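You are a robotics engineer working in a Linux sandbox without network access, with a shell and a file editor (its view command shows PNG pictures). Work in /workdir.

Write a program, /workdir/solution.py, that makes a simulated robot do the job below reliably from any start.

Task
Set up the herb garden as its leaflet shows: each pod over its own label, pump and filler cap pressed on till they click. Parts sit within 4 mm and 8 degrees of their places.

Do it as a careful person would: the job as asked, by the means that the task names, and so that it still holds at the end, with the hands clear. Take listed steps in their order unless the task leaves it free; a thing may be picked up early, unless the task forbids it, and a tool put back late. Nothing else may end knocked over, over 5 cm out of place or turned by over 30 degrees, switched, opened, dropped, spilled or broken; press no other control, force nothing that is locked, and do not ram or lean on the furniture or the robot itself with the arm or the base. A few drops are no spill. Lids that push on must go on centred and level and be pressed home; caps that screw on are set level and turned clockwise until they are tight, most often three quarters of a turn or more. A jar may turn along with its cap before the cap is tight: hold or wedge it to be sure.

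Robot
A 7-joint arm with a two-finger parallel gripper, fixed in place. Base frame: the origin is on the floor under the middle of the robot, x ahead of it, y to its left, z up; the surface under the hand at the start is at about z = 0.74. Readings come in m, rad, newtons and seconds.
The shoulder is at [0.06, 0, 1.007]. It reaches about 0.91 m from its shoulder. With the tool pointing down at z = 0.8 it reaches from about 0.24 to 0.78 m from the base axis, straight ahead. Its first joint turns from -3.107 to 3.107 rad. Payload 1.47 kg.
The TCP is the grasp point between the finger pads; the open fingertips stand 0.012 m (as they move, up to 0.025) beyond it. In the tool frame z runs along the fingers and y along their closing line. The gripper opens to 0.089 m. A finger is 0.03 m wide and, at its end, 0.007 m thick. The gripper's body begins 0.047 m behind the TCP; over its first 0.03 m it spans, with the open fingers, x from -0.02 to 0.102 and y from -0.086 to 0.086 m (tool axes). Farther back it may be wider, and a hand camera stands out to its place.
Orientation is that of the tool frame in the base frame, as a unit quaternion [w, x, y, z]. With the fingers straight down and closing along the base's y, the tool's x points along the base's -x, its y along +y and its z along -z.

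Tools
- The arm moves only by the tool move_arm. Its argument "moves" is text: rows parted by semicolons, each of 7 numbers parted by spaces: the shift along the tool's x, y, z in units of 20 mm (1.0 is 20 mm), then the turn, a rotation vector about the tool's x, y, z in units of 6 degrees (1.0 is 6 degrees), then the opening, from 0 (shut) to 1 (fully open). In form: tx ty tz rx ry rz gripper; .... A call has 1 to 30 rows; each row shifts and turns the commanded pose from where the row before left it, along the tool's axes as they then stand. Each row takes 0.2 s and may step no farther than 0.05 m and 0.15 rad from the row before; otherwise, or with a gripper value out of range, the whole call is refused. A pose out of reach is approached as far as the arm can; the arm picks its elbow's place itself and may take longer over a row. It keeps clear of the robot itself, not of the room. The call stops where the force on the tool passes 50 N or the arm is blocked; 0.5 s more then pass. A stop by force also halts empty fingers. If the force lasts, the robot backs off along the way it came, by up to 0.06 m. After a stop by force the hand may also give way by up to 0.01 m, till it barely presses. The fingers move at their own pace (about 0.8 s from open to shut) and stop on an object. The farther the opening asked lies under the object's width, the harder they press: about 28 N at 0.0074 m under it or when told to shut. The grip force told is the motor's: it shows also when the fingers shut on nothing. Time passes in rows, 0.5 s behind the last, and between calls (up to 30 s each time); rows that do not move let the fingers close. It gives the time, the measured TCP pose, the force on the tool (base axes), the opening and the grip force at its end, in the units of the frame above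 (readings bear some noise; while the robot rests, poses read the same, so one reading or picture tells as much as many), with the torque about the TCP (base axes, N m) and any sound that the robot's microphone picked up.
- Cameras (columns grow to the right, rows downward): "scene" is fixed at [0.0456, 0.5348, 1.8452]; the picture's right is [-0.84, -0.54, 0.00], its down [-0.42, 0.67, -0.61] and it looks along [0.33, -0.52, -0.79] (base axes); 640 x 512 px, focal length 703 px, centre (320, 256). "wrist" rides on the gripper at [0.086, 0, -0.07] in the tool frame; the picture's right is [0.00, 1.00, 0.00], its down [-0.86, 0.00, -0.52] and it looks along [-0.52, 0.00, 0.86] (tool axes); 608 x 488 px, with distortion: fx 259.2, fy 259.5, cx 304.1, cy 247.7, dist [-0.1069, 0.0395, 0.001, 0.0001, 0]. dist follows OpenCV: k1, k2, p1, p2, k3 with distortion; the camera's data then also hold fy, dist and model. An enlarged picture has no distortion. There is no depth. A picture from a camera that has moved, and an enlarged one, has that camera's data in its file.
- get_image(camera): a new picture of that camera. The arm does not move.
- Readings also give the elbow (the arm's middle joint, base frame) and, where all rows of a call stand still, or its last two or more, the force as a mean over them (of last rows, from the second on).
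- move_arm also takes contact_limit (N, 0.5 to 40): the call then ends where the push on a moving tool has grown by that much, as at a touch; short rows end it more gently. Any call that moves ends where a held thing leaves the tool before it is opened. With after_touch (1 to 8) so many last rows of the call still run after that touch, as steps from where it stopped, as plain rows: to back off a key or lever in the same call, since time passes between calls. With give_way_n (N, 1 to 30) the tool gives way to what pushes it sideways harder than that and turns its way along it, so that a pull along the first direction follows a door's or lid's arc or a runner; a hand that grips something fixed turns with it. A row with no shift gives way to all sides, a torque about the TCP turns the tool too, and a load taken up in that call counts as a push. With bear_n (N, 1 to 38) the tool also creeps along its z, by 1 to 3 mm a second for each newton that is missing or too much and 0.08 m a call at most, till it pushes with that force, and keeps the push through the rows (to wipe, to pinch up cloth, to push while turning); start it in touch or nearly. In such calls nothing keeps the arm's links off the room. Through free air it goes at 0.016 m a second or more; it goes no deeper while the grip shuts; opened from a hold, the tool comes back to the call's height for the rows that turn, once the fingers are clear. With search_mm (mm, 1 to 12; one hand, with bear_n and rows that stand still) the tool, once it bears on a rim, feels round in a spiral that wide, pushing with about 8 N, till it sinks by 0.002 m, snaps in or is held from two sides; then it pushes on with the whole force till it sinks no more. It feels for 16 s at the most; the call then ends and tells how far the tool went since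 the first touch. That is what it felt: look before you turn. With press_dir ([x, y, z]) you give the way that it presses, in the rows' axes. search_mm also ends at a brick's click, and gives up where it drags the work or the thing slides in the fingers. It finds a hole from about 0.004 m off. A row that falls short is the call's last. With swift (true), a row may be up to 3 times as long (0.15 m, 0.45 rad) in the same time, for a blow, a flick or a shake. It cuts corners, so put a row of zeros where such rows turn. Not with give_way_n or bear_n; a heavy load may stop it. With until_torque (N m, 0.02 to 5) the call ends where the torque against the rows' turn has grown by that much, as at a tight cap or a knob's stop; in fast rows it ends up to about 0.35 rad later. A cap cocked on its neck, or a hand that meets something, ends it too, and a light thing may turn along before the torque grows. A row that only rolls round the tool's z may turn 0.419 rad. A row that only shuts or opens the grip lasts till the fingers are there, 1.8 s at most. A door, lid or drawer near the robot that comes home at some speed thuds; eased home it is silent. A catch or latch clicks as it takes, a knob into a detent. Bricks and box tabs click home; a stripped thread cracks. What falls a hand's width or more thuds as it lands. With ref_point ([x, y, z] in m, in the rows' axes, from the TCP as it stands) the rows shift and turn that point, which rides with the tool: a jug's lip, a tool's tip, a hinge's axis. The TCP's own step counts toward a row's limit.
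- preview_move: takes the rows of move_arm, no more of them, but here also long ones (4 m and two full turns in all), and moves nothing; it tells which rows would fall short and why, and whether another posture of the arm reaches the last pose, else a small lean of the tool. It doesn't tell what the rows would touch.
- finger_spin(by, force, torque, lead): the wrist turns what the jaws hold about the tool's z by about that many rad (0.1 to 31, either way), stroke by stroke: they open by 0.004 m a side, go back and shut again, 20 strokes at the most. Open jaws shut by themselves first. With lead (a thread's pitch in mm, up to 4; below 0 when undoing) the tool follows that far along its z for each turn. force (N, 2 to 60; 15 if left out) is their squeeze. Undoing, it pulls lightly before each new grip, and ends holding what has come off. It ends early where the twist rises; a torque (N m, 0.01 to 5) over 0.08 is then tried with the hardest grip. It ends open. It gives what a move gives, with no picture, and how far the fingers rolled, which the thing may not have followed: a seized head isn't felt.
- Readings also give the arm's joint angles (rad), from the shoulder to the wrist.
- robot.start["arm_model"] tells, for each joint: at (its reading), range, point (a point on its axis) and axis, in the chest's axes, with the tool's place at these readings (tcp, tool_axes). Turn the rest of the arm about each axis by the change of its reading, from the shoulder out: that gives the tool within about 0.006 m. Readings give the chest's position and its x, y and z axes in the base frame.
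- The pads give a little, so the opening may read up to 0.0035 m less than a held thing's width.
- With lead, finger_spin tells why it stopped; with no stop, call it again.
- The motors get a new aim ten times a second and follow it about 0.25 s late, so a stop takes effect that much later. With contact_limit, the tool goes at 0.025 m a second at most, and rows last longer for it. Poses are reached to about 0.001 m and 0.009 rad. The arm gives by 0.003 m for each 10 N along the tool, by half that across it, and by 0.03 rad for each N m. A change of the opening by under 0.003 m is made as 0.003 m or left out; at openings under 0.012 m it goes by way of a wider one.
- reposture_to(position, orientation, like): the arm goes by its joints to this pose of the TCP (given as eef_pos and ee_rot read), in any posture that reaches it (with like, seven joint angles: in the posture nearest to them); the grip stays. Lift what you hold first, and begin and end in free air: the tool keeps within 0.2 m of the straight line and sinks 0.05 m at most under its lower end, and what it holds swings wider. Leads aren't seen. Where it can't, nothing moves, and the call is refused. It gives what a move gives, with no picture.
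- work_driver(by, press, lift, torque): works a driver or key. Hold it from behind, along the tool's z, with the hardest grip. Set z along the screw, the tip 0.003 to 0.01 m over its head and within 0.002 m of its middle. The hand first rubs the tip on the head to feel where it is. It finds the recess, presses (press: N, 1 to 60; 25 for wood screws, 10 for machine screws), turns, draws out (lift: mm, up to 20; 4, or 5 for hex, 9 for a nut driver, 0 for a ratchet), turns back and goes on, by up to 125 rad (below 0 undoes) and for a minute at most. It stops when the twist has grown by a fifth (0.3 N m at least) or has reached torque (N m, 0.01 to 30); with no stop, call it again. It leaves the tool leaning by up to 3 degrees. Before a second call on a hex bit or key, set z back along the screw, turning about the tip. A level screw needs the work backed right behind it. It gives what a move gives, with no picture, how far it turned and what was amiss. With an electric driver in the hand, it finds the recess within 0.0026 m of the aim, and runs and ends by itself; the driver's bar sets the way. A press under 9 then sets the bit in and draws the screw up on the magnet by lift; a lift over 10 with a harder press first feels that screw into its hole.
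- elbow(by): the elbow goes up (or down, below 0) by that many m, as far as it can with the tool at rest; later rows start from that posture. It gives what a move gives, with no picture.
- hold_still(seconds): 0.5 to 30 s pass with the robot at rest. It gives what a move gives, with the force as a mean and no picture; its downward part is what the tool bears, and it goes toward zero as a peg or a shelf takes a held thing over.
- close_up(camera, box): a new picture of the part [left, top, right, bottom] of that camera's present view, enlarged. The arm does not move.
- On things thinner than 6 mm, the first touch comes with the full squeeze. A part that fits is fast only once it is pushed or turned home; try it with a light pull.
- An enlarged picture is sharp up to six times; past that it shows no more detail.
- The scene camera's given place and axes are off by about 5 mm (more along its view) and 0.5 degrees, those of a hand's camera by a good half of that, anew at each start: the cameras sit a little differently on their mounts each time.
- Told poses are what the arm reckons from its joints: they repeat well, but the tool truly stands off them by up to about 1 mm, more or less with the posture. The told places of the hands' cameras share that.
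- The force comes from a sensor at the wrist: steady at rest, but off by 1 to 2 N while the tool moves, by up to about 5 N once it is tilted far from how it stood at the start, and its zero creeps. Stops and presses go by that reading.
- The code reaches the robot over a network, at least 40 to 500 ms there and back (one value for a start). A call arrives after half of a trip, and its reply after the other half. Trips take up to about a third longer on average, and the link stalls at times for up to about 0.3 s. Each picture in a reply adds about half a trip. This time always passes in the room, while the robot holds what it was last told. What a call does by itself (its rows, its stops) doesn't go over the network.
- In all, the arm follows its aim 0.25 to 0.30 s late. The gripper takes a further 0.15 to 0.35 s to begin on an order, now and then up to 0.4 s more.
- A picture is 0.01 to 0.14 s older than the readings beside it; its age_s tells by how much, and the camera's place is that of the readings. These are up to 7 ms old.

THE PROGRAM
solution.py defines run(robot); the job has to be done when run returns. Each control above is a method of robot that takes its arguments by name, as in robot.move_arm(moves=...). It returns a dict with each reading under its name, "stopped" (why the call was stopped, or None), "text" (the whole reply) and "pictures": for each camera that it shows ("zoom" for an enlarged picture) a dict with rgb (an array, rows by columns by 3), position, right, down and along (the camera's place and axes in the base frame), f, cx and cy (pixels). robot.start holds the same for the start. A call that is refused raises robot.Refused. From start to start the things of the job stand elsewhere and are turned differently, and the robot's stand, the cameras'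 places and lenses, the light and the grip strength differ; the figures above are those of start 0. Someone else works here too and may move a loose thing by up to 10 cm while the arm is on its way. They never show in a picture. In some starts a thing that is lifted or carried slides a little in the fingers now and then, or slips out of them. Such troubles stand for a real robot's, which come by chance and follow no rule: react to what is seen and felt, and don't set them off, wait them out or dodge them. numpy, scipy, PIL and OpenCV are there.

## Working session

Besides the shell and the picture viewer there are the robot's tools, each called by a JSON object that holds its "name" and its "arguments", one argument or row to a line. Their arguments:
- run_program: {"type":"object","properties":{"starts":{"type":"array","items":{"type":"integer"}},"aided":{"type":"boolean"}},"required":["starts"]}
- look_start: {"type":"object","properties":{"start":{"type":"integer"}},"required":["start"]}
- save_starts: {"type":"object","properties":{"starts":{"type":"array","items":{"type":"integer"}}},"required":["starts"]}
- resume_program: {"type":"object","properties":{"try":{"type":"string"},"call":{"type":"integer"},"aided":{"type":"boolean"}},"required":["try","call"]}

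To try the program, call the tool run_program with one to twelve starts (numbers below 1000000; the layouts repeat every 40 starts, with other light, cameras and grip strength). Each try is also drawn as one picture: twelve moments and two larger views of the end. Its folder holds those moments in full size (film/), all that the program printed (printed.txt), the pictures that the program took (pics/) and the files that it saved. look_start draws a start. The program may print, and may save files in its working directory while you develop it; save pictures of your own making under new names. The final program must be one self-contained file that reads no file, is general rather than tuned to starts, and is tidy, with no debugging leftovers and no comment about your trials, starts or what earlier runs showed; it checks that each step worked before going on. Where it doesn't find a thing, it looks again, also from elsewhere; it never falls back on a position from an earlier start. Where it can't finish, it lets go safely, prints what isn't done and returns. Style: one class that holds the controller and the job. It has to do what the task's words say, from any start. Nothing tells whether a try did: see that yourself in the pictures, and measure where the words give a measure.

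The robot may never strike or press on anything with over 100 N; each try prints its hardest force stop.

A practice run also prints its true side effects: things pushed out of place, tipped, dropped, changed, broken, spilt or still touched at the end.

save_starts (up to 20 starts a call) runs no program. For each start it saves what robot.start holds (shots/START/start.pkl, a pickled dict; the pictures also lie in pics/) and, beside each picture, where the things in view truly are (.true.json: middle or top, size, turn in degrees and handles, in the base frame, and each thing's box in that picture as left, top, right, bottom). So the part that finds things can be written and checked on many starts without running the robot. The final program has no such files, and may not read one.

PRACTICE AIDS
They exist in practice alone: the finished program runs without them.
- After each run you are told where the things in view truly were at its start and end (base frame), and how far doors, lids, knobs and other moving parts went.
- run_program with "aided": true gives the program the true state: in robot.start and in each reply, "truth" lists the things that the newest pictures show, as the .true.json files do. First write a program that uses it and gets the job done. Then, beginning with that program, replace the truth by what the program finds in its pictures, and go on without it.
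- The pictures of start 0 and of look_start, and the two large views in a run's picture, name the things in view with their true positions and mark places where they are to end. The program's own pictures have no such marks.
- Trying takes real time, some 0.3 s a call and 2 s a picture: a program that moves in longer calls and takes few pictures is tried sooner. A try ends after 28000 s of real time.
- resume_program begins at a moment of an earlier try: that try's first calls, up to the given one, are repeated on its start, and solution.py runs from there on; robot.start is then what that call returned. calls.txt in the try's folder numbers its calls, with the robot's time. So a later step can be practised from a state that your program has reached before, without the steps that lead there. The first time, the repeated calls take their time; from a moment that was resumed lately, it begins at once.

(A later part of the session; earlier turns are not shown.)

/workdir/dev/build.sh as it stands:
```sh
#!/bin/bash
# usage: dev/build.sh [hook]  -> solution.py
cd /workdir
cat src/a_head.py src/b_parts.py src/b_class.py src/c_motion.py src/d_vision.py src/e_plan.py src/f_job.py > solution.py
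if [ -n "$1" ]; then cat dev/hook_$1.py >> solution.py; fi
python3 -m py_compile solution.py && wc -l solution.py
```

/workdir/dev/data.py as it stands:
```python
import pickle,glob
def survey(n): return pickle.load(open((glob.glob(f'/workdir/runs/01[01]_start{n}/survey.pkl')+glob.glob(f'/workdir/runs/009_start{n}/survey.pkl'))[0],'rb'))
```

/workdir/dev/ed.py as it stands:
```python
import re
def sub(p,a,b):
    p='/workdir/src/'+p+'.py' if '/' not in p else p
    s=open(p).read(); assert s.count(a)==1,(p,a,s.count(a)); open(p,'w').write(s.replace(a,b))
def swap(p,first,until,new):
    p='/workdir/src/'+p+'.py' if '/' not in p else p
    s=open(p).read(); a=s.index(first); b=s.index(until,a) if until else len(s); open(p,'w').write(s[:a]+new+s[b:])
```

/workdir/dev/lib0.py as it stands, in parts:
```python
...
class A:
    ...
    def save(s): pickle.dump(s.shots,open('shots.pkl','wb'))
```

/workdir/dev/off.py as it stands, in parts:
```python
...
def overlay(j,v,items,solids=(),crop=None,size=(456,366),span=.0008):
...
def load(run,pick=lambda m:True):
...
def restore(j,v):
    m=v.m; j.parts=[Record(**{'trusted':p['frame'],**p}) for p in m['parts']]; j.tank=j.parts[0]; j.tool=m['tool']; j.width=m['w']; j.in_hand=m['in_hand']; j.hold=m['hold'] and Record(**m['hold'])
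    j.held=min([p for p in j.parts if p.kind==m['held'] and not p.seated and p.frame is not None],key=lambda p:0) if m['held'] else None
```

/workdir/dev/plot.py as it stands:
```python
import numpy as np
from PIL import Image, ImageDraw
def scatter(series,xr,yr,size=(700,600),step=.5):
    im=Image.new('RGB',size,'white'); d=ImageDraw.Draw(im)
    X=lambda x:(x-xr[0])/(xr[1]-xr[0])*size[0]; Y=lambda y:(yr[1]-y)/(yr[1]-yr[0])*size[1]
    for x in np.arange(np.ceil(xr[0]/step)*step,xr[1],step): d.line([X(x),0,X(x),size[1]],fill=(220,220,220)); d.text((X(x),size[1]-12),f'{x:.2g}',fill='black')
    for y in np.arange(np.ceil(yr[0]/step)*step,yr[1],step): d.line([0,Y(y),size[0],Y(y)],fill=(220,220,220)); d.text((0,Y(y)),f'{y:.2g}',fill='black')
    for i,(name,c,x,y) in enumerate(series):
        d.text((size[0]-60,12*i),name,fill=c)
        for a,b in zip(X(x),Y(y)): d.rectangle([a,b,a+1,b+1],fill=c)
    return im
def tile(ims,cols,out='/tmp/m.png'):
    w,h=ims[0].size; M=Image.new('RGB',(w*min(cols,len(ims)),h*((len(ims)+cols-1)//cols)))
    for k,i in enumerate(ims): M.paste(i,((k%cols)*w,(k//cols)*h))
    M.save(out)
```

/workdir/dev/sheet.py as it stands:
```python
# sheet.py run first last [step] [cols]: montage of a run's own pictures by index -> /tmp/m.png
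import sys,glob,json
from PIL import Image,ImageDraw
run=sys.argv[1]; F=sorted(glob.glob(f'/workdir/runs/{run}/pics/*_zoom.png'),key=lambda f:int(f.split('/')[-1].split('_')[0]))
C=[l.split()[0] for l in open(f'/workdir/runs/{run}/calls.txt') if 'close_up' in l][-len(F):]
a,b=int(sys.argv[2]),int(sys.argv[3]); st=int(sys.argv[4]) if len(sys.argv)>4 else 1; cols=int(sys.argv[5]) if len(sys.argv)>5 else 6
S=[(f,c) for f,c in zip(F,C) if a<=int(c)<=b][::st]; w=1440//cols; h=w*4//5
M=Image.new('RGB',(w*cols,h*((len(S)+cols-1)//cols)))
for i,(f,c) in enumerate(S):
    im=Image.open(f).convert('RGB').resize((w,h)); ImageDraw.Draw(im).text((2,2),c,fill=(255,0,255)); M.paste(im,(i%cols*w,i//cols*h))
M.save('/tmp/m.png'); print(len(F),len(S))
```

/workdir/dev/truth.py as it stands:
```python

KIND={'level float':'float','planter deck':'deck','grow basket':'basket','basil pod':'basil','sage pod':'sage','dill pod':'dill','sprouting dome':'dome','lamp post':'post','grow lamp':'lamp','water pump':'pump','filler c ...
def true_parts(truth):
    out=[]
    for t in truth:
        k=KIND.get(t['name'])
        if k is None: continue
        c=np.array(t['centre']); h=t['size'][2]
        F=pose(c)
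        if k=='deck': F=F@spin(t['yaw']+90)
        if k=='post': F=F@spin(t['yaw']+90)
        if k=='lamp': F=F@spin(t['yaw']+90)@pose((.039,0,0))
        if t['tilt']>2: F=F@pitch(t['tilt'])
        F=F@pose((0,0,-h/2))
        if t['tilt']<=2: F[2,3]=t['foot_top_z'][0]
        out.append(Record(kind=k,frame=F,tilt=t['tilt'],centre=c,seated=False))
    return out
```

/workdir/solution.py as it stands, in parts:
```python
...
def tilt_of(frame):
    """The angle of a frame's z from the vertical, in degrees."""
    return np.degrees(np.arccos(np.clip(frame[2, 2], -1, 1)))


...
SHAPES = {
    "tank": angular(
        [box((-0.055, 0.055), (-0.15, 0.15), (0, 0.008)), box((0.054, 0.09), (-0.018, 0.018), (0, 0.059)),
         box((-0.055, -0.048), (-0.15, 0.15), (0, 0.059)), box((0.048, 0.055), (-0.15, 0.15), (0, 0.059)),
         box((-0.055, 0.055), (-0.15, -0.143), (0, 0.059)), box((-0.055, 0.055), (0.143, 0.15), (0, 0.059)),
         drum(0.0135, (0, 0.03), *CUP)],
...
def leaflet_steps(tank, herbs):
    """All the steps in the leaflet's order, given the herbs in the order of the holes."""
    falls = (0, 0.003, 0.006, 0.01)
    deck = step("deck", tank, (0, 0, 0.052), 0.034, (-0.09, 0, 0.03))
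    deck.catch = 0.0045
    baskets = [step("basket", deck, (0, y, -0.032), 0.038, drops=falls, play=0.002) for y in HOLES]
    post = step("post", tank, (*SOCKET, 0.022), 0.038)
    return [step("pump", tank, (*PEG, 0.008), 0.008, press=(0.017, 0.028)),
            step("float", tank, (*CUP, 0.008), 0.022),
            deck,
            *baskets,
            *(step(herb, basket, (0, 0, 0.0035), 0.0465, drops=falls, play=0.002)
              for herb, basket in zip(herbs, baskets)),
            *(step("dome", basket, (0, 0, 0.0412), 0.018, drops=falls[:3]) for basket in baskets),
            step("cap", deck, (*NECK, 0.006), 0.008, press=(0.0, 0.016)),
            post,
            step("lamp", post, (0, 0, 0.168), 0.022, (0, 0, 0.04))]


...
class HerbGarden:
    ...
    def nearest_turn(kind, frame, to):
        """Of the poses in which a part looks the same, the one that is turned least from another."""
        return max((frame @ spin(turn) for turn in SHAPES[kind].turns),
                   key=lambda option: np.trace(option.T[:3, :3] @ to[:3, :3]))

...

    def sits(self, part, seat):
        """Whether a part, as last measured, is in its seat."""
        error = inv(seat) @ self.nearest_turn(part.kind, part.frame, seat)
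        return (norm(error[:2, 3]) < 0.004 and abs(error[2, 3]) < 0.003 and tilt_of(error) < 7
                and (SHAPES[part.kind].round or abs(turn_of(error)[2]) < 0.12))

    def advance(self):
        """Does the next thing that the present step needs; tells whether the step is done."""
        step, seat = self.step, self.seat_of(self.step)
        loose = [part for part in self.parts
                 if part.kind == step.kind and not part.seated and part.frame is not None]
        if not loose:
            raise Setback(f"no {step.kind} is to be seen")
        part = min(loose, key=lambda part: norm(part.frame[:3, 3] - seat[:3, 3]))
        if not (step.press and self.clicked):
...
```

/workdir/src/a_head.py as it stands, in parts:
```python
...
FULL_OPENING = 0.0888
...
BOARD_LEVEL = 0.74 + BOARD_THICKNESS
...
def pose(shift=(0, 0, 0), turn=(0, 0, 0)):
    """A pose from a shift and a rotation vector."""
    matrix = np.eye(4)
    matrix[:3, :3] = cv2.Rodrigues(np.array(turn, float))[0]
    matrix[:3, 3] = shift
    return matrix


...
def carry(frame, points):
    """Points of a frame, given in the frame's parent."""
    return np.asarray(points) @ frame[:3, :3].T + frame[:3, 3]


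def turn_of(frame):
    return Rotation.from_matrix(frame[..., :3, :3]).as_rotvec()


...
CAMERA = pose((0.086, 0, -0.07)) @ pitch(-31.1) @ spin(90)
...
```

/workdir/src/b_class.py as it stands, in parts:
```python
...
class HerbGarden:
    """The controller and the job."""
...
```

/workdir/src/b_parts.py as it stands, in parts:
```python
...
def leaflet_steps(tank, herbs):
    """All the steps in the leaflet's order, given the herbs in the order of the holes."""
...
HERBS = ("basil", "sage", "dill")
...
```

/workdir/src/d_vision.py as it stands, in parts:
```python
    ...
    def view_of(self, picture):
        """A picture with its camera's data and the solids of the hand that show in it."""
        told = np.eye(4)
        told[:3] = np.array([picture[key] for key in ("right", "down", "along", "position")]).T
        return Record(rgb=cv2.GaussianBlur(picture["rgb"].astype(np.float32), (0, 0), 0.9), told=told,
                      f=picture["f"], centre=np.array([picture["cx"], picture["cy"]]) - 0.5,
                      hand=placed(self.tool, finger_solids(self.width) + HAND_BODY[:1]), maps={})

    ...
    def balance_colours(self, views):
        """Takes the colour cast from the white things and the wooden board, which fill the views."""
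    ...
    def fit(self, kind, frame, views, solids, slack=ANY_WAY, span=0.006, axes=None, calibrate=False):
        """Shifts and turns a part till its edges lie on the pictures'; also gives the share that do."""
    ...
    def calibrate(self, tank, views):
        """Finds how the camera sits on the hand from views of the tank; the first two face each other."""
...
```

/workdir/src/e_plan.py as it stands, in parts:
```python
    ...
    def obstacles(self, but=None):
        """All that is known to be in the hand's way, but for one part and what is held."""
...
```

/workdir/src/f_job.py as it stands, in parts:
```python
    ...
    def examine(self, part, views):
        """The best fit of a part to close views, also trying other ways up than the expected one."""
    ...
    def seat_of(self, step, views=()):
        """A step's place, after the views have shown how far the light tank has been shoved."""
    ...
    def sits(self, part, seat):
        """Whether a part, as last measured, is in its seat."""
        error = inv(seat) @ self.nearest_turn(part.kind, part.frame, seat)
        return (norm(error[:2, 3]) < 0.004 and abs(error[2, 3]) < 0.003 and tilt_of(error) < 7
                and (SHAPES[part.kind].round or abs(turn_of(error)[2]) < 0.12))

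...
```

View /tmp/m.png

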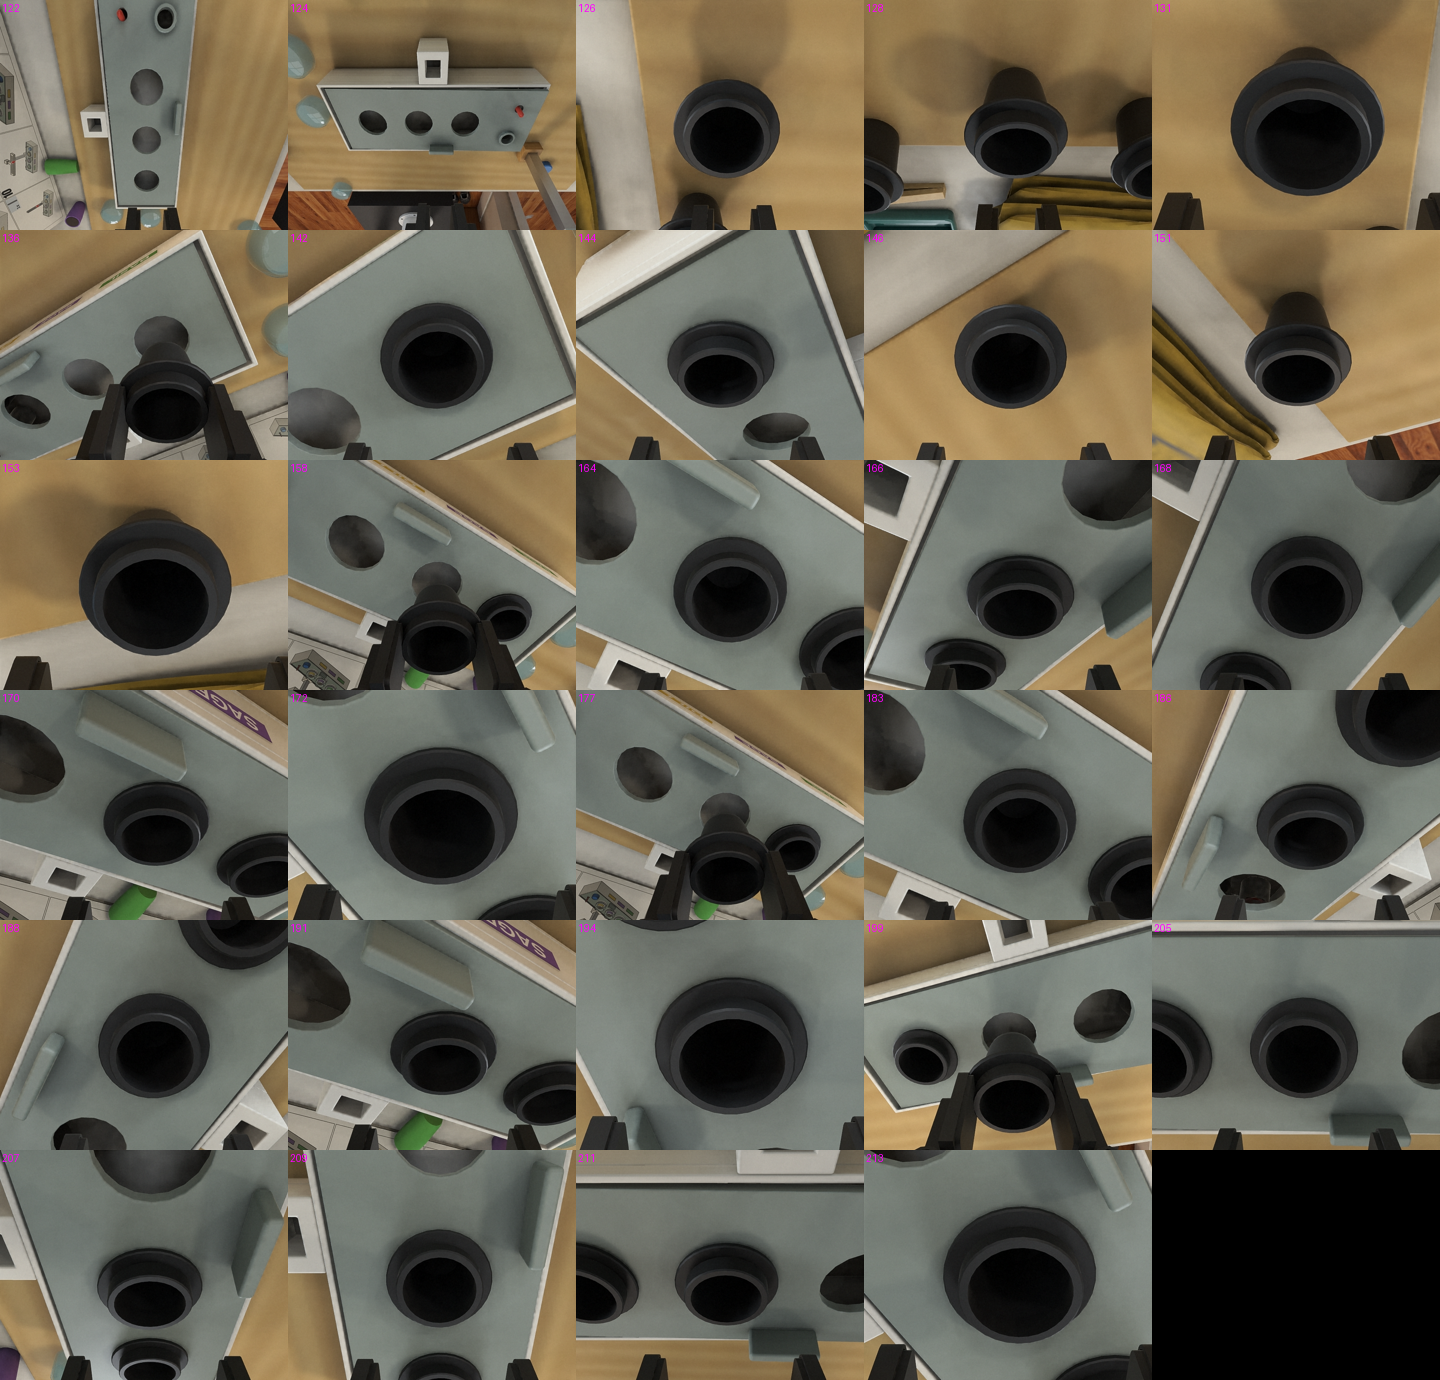

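```bash
cd /workdir && cat >> dev/off.py <<'E'
def load_plain(run,first=0,last=1e9,w=.03):
    """views of an unaided run, with the tool taken from the camera's place"""
    F=sorted(glob.glob(f'/workdir/runs/{run}/pics/*_zoom.png'),key=lambda f:int(f.split('/')[-1].split('_')[0]))
    C=[int(l.split()[0]) for l in open(f'/workdir/runs/{run}/calls.txt') if 'close_up' in l][-len(F):]
    j=HerbGarden(Record(start=pickle.load(open('/workdir/runs/034_start60/meta.pkl','rb'))['start'])); V={}
    for f,c in zip(F,C):
        if not first<=c<=last: continue
        p=json.load(open(f[:-3]+'json')); p['rgb']=np.array(Image.open(f).convert('RGB'))
        told=np.eye(4); told[:3]=np.array([p[k] for k in ("right","down","along","position")]).T
        j.tool=told@inv(CAMERA); j.width=FULL_OPENING if c<42 else w; v=j.view_of(p); v.raw=p['rgb']; v.name=str(c); v.tool=j.tool; V[c]=v
    return j,V
E
cat > /tmp/t70.py <<'E'
exec(open('/workdir/dev/off.py').read())
j,V=load_plain('037_start36',0,146,.013)
print(list(V)); B=pose((.508,-.07,BOARD_LEVEL)); wide=[V[c] for c in (10,23,19,21,25,27,6,8,12,14)]; near=[V[c] for c in (32,34,36,38)]
j.bench=B; j.balance_colours(wide); F,s=j.calibrate(B,wide+near); j.bench=j.tank.frame=F; print(s,F[:3,3],j.correction[:3,3])
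pickle.dump((j.correction,j.balance,F),open('/tmp/c36.pkl','wb'))
deck=[p for p in j.parts if p.kind=='deck'][0]; st=leaflet_steps(Record(part=j.tank),HERBS)[2]; j.step=st; seat=j.seat_of(st); deck.frame=seat
vs=[V[122],V[124]]; rel=lambda f:(((inv(seat)@f)[:3,3]*1e3).round(1),np.degrees(turn_of(inv(seat)@f)).round(2))
r=j.examine(deck,vs); print('examine',r.quality,r.support,rel(r.frame))
ims=[overlay(j,v,[('deck',r.frame)],j.obstacles(deck),size=(608,488)) for v in vs]
for span in (.0025,.006,.01,.015):
    f,s=j.fit('deck',seat,vs,j.obstacles(deck),span=span); print(span,round(s,2),rel(f))
true=seat@pose((0,-.007,.004),(-.027,0,0)); f,s=j.fit('deck',true,vs,j.obstacles(deck),span=.0025); print('true',round(s,2),rel(f))
deck.frame=r.frame; s2=j.seat_of(st,vs); print('seat',rel(s2),j.sits(deck,s2))
ims+=[Image.fromarray(V[c].raw) for c in (105,111)]
tile(ims,2)
E
python3 /tmp/t70.py; sed -n 100,124p runs/037_start36/calls.txt | tr '\n' ';'
```

```text
[4, 6, 8, 10, 12, 14, 19, 21, 23, 25, 27, 32, 34, 36, 38, 40, 42, 44, 50, 62, 64, 75, 77, 79, 84, 94, 96, 98, 100, 105, 111, 122, 124, 126, 128, 131, 136, 142, 144, 146]
0.9515151515151515 [ 0.50861746 -0.07058208  0.74816066] [-0.00346465 -0.00040537  0.00520614]
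examine 0.928921568627451 0.928921568627451 (array([-1.5, -3.3,  2.6]), array([-1.6 ,  0.44, -0.  ]))
0.0025 0.93 (array([-1.5, -3.3,  2.6]), array([-1.6 ,  0.44, -0.  ]))
0.006 0.93 (array([-1.5, -3.3,  2.6]), array([-1.6 ,  0.44, -0.  ]))
0.01 0.93 (array([-1.5, -3.3,  2.6]), array([-1.6 ,  0.44, -0.  ]))
0.015 0.93 (array([-1.5, -3.3,  2.6]), array([-1.6 ,  0.44, -0.  ]))
true 0.93 (array([-1.5, -3.3,  2.6]), array([-1.6 ,  0.44, -0.  ]))
seat (array([-0.1, -0.8, -0. ]), array([-0.01,  0.01,  0.08])) True
100 245.0 s close_up;101 248.8 s move_arm;102 250.9 s reposture_to;103 257.9 s move_arm;104 260.8 s move_arm;105 261.1 s close_up;106 265.3 s move_arm;107 266.8 s move_arm;108 268.2 s move_arm;109 275.3 s move_arm;110 276.8 s move_arm;111 277.0 s close_up;112 279.1 s move_arm;113 280.2 s move_arm;114 283.5 s move_arm;115 287.8 s move_arm;116 289.2 s move_arm;117 290.5 s move_arm;118 291.8 s move_arm;119 295.7 s move_arm;120 298.8 s reposture_to;121 303.3 s move_arm;122 303.6 s close_up;123 308.8 s move_arm;124 308.9 s close_up;
```

View /tmp/m.png

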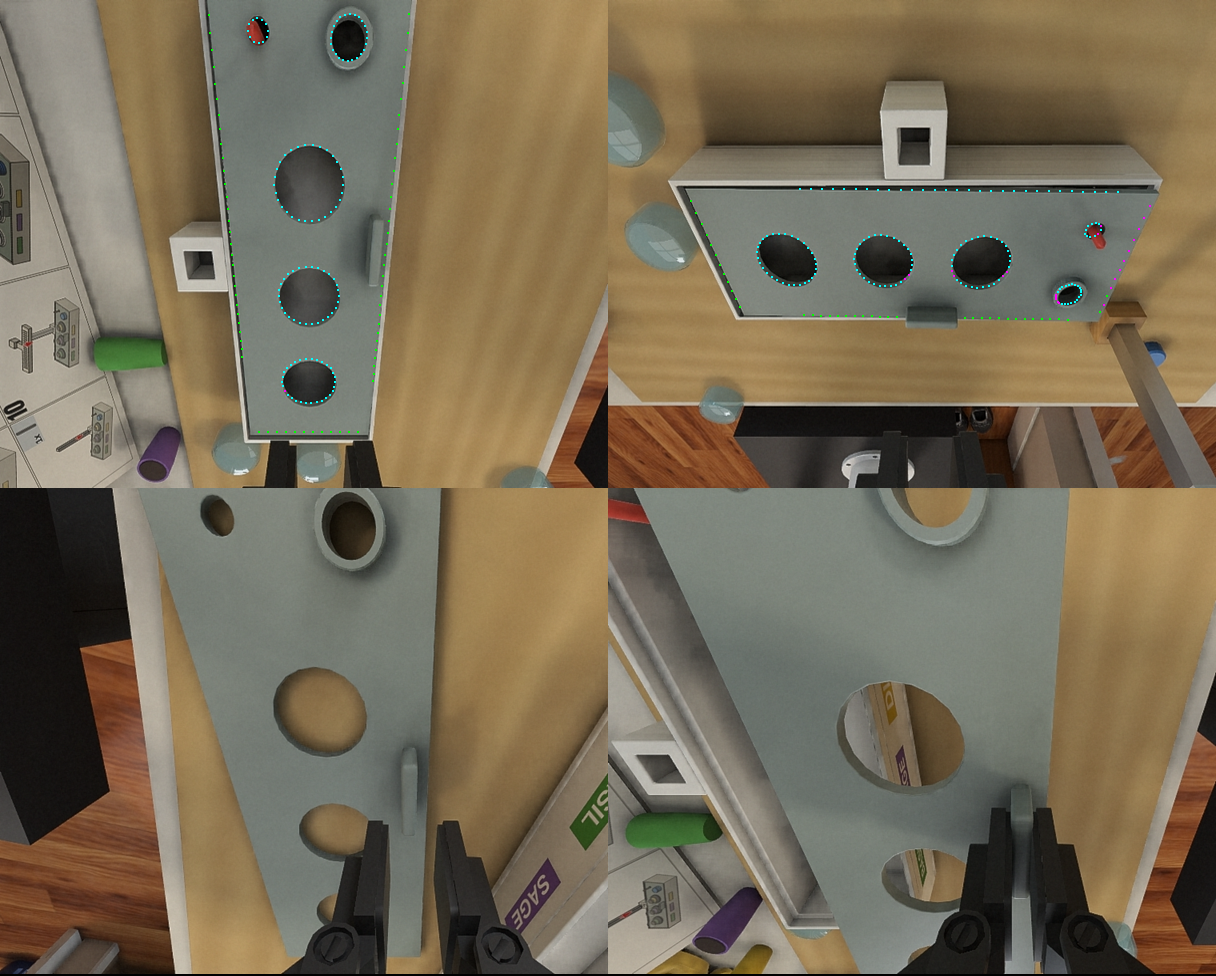

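```bash
cd /workdir && for f in runs/0{17,18,24,25,34}_*/log.txt; do awk -v f=$(echo $f|cut -d/ -f2) '/^== deck/{on=1;next} /^== /{if(on) print f,n,d,last; on=0} on&&/inspect deck/{last=$0} on&&/down to/{n++; d=d" "$3}' $f; done | cut -c1-170
```

```text
017_start1 1  0.0   inspect deck ['q0.93 s0.93'] e[-0.2 -0.4 -0.4] t1.2/0 yaw-0.2 call 150
017_start13 1  -0.7   inspect deck ['q0.94 s0.94'] e[ 0.3  0.4 -0.9] t2.7/0 yaw0.6 call 265
017_start3 1  0.3   inspect deck ['q0.95 s0.95'] e[-0.3  0.6 -0. ] t0.8/0 yaw-0.0 call 152
018_start11 2  5.6 -0.2   inspect deck ['q0.96 s0.96'] e[-1.4  0.2 -1.7] t0.6/0 yaw0.3 call 131
018_start12 1  -0.2   inspect deck ['q0.88 s0.88'] e[ 0.3 -0.  -0.2] t0.8/0 yaw-0.4 call 109
018_start14 6  7.1 6.9 7.7 6.9 6.4 -1.9   inspect deck ['q0.90 s0.90'] e[-1.   0.4 -2. ] t0.1/0 yaw0.3 call 152
018_start4 1  -0.3   inspect deck ['q0.88 s0.88'] e[-0.7  0.4 -0.1] t2.6/0 yaw-0.1 call 110
018_start5 1  -0.5   inspect deck ['q0.93 s0.93'] e[-0.2  1.2 -0.5] t0.2/0 yaw0.0 call 107
018_start7 2  5.5 0.1   inspect deck ['q0.95 s0.95'] e[ 1.5  0.3 -0. ] t2.6/0 yaw-0.3 call 119
024_start0 1  -0.7   inspect deck ['q0.87 s0.87'] e[ 0.4  1.8 -0.1] t3.2/0 yaw0.2 call 110
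024_start11 1  0.1   inspect deck ['q0.90 s0.90'] e[-0.8  0.  -0.5] t5.2/0 yaw-0.2 call 118
024_start14 3  4.8 3.6 -0.2   inspect deck ['q0.91 s0.91'] e[-0.1 -0.2  0.6] t0.5/0 yaw0.4 call 138
024_start16 2  7.1 -0.6   inspect deck ['q0.95 s0.95'] e[-1.1  0.5 -0.1] t2.2/0 yaw-0.1 call 160
024_start17 2  5.6 -0.2   inspect deck ['q0.94 s0.94'] e[ 0.1  0.9 -0.7] t0.3/0 yaw-0.2 call 116
024_start18 1  0.2   inspect deck ['q0.97 s0.97'] e[-0.2 -0.4 -0.6] t2.4/0 yaw-0.1 call 113
024_start19 1  -0.4   inspect deck ['q0.94 s0.94'] e[-0.6  0.6 -1. ] t0.3/0 yaw-0.1 call 112
024_start42 1  0.1   inspect deck ['q0.94 s0.94'] e[-0.4 -0.1 -0.3] t3.0/0 yaw-0.1 call 152
024_start50 1  -0.4   inspect deck ['q0.91 s0.91'] e[ 0.3  0.3 -0.4] t0.1/0 yaw-0.1 call 111
024_start6 1  -0.3   inspect deck ['q0.88 s0.88'] e[ 0.  -0.3 -0.9] t0.1/0 yaw0.1 call 189
024_start7 5  5.7 2.1 6.0 3.9 -0.5   inspect deck ['q0.94 s0.94'] e[0.7 0.1 0.2] t2.7/0 yaw-0.0 call 163
024_start9 1  0.2   inspect deck ['q0.91 s0.91'] e[-1.7  0.7 -2.4] t1.0/0 yaw0.0 call 120
025_start41 1  0.1   inspect deck ['q0.96 s0.96'] e[ 0.4  1.1 -0.3] t2.1/0 yaw0.1 call 255
025_start43 1  0.3   inspect deck ['q0.94 s0.94'] e[ 0.8  1.4 -0. ] t2.2/0 yaw0.1 call 128
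025_start44 1  -0.4   inspect deck ['q0.96 s0.96'] e[-0.2 -0.7 -0.3] t0.4/0 yaw0.1 call 204
025_start45 1  0.2   inspect deck ['q0.97 s0.97'] e[ 0.4  0.5 -0.1] t1.9/0 yaw0.1 call 136
025_start47 1  -0.7   inspect deck ['q0.92 s0.92'] e[ 0.4  0.6 -0.5] t1.9/0 yaw0.0 call 136
025_start52 1  0.0   inspect deck ['q0.96 s0.96'] e[ 0.9  0.2 -0.5] t2.1/0 yaw0.1 call 223
025_start55 1  -0.3   inspect deck ['q0.94 s0.94'] e[-0.6 -0.2 -0.6] t2.1/0 yaw0.1 call 131
025_start58 1  0.0   inspect deck ['q0.93 s0.93'] e[-0.1  0.2 -0.1] t2.1/0 yaw-0.0 call 174
025_start59 1  -0.3   inspect deck ['q0.96 s0.96'] e[-0.6 -0.4 -1.1] t0.3/0 yaw-0.0 call 153
034_start60 1  -0.5   inspect deck ['q0.97 s0.97'] e[-0.   0.5 -0.4] t0.5/0 yaw0.3 call 118
034_start63 1  -0.6   inspect deck ['q0.94 s0.94'] e[ 0.2  1.2 -0.9] t0.6/0 yaw0.0 call 116
034_start82 1  -0.3   inspect deck ['q0.97 s0.97'] e[-0.6  0.1 -0.7] t0.7/0 yaw-0.0 call 112
034_start83 2  6.6 -0.4   inspect deck ['q0.97 s0.97'] e[ 0.9 -0.6 -0.3] t0.4/0 yaw0.2 call 133
034_start88 1  0.2   inspect deck ['q0.96 s0.96'] e[-0.1  0.7 -0.6] t0.3/0 yaw0.2 call 121
034_start92 1  -0.1   inspect deck ['q0.97 s0.97'] e[-0.2 -0.2 -0.6] t1.8/0 yaw0.0 call 120
```

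```bash
cd /workdir && cat > /tmp/t71.py <<'E'
exec(open('/workdir/dev/off.py').read())
for run in sys.argv[1:]:
  def pick(m):
    P={p['kind']:p for p in m['parts']}
    return P['float']['seated'] and not P['deck']['seated'] and m['tag'].split('/')[-1]=='inspect'
  j,V=load(run,pick)
  if len(V)<2: continue
  vs=V[-2:]; restore(j,vs[-1]); deck=[p for p in j.parts if p.kind=='deck'][0]; st=leaflet_steps(Record(part=j.tank),HERBS)[2]; j.step=st
  r=j.examine(deck,vs); deck.frame=r.frame; seat=j.seat_of(st,vs); e=inv(seat)@r.frame
  print(run,round(r.support,2),(e[:3,3]*1e3).round(1),np.degrees(turn_of(e)).round(2),'ends',(carry(e,[(0,-.1455,0),(0,.1455,0)])[:,2]*1e3).round(1),flush=True)
E
python3 /tmp/t71.py 034_start{60,63,82,83,88,92} 024_start{0,11,14,16} > /tmp/o1 & python3 /tmp/t71.py 024_start{17,18,19,42,50,6,7,9} 025_start{41,43,45} > /tmp/o2; wait; cat /tmp/o1 /tmp/o2
```

```text
034_start60 0.97 [ 0.1 -0.7 -0.1] [ 0.11 -0.58  0.3 ] ends [-0.4  0.2]
034_start63 0.94 [ 0.8  0.1 -1. ] [ 0.22 -0.54 -0.04] ends [-1.5 -0.4]
034_start82 0.97 [ 0.7 -0.2 -0.7] [ 0.21 -0.7  -0.08] ends [-1.3 -0.2]
034_start83 0.97 [ 0.3  0.9 -0.6] [ 0.07 -0.39  0.16] ends [-0.8 -0.5]
034_start88 0.96 [-0.4 -0.4 -0.6] [ 0.12 -0.24  0.11] ends [-0.9 -0.3]
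034_start92 0.97 [ 1.   0.1 -0.4] [ 0.06 -1.83  0.04] ends [-0.5 -0.2]
024_start0 0.87 [ 1.   0.7 -0.1] [ 0.1  -3.15  0.13] ends [-0.3  0.1]
024_start11 0.93 [0.9 0.7 1.4] [ 0.28 -3.45  0.  ] ends [0.7 2.1]
024_start14 0.91 [-0.5 -0.3  0.3] [0.27 0.46 0.36] ends [-0.4  1. ]
024_start16 0.95 [-1.   0.4  0.1] [ 0.18  2.55 -0.14] ends [-0.3  0.6]
024_start17 0.94 [ 0.2 -0.7 -0.5] [ 0.04 -0.36 -0.26] ends [-0.6 -0.4]
024_start18 0.97 [ 1.2 -0.5 -0.5] [-0.02 -2.44 -0.03] ends [-0.5 -0.6]
024_start19 0.94 [-0.3  0.5 -0.8] [ 0.09 -0.32 -0.1 ] ends [-1.  -0.6]
024_start42 0.94 [ 1.  -1.1 -0.3] [-0.01 -3.01 -0.06] ends [-0.3 -0.3]
024_start50 0.91 [ 0.1 -0.6 -0.6] [ 0.01 -0.07 -0.09] ends [-0.7 -0.6]
024_start6 0.88 [ 0.1 -0.4 -0.9] [-0.01 -0.17  0.05] ends [-0.8 -0.9]
024_start7 0.95 [ 1.2 -0.7 -0.4] [ 0.   -2.68 -0.  ] ends [-0.4 -0.4]
024_start9 0.91 [ 0.5  0.2 -1.5] [ 0.09 -1.04 -0.15] ends [-1.7 -1.3]
025_start41 0.96 [1.1 0.4 0.1] [ 0.1  -2.05  0.03] ends [-0.1  0.4]
025_start43 0.94 [0.4 0.  0.1] [ 0.09 -2.21  0.01] ends [-0.1  0.3]
025_start45 0.97 [ 1.   0.5 -0. ] [ 0.14 -1.92  0.07] ends [-0.4  0.4]
```

```bash
cd /workdir && cat > /tmp/e.py <<'E'
exec(open('/workdir/dev/ed.py').read())
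swap('f_job',"    def sits(","    def advance(",'''    def sits(self, part, seat):
        """Whether a part, as last measured, is in its seat; the deck must not ride on the tank's rim."""
        shape, error = SHAPES[part.kind], inv(seat) @ self.nearest_turn(part.kind, part.frame, seat)
        if part.kind == "deck" and error[2, 3] + shape.radius * abs(error[2, 1]) > 0.002:
            return False
        return (norm(error[:2, 3]) < 0.004 and abs(error[2, 3]) < 0.003 and tilt_of(error) < 7
                and (shape.round or abs(turn_of(error)[2]) < 0.12))

''')
sub('b_parts',"deck.catch = 0.0045","deck.catch = 0.0025")
E
python3 /tmp/e.py; awk 'length>110{print FILENAME": "FNR}' src/*.py; python3 /tmp/t70.py | tail -1; dev/build.sh && cp solution.py dev/sol_v038.py; python3 dev/labels.py 037_start32:.476:-.07 037_start33:.476:-.22 037_start34:.526:-.12 037_start35:.526:-.17 037_start37:.476:-.22 037_start38:.626:-.07 037_start39:.576:-.17; python3 - <<'E'
from PIL import Image
a=Image.open('/tmp/m.png'); b=Image.open('/workdir/runs/037_start38/film.png').crop((0,600,1280,1000))
m=Image.new('RGB',(1280,a.height+400)); m.paste(a,(0,0)); m.paste(b,(0,a.height)); m.save('/tmp/m.png')
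E
```

```text
seat (array([-0.1, -0.8, -0. ]), array([-0.01,  0.01,  0.08])) False
1414 solution.py
```

View /tmp/m.png

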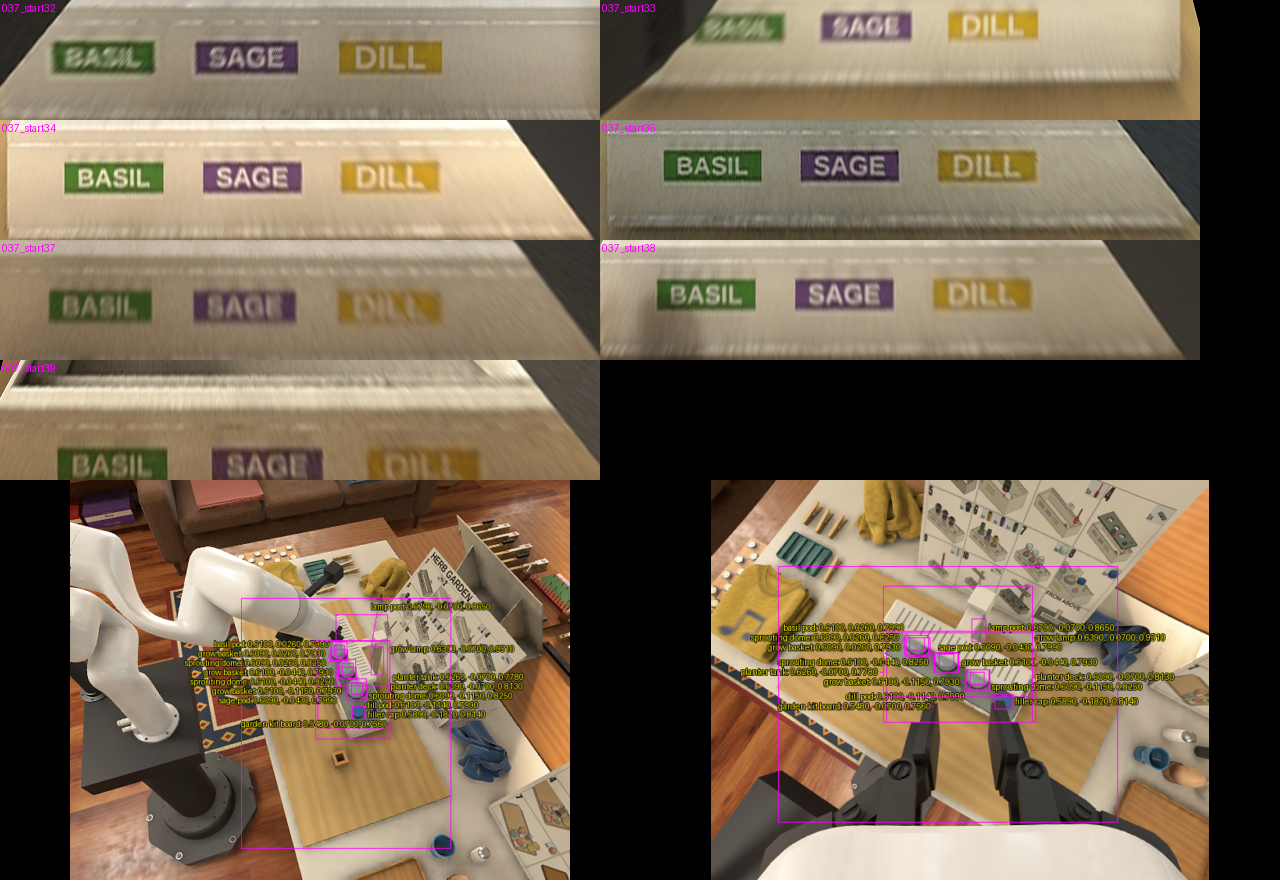

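```bash
cd /workdir && python3 dev/sheet.py 037_start38 320 385 2 5
```

```text
111 6
```

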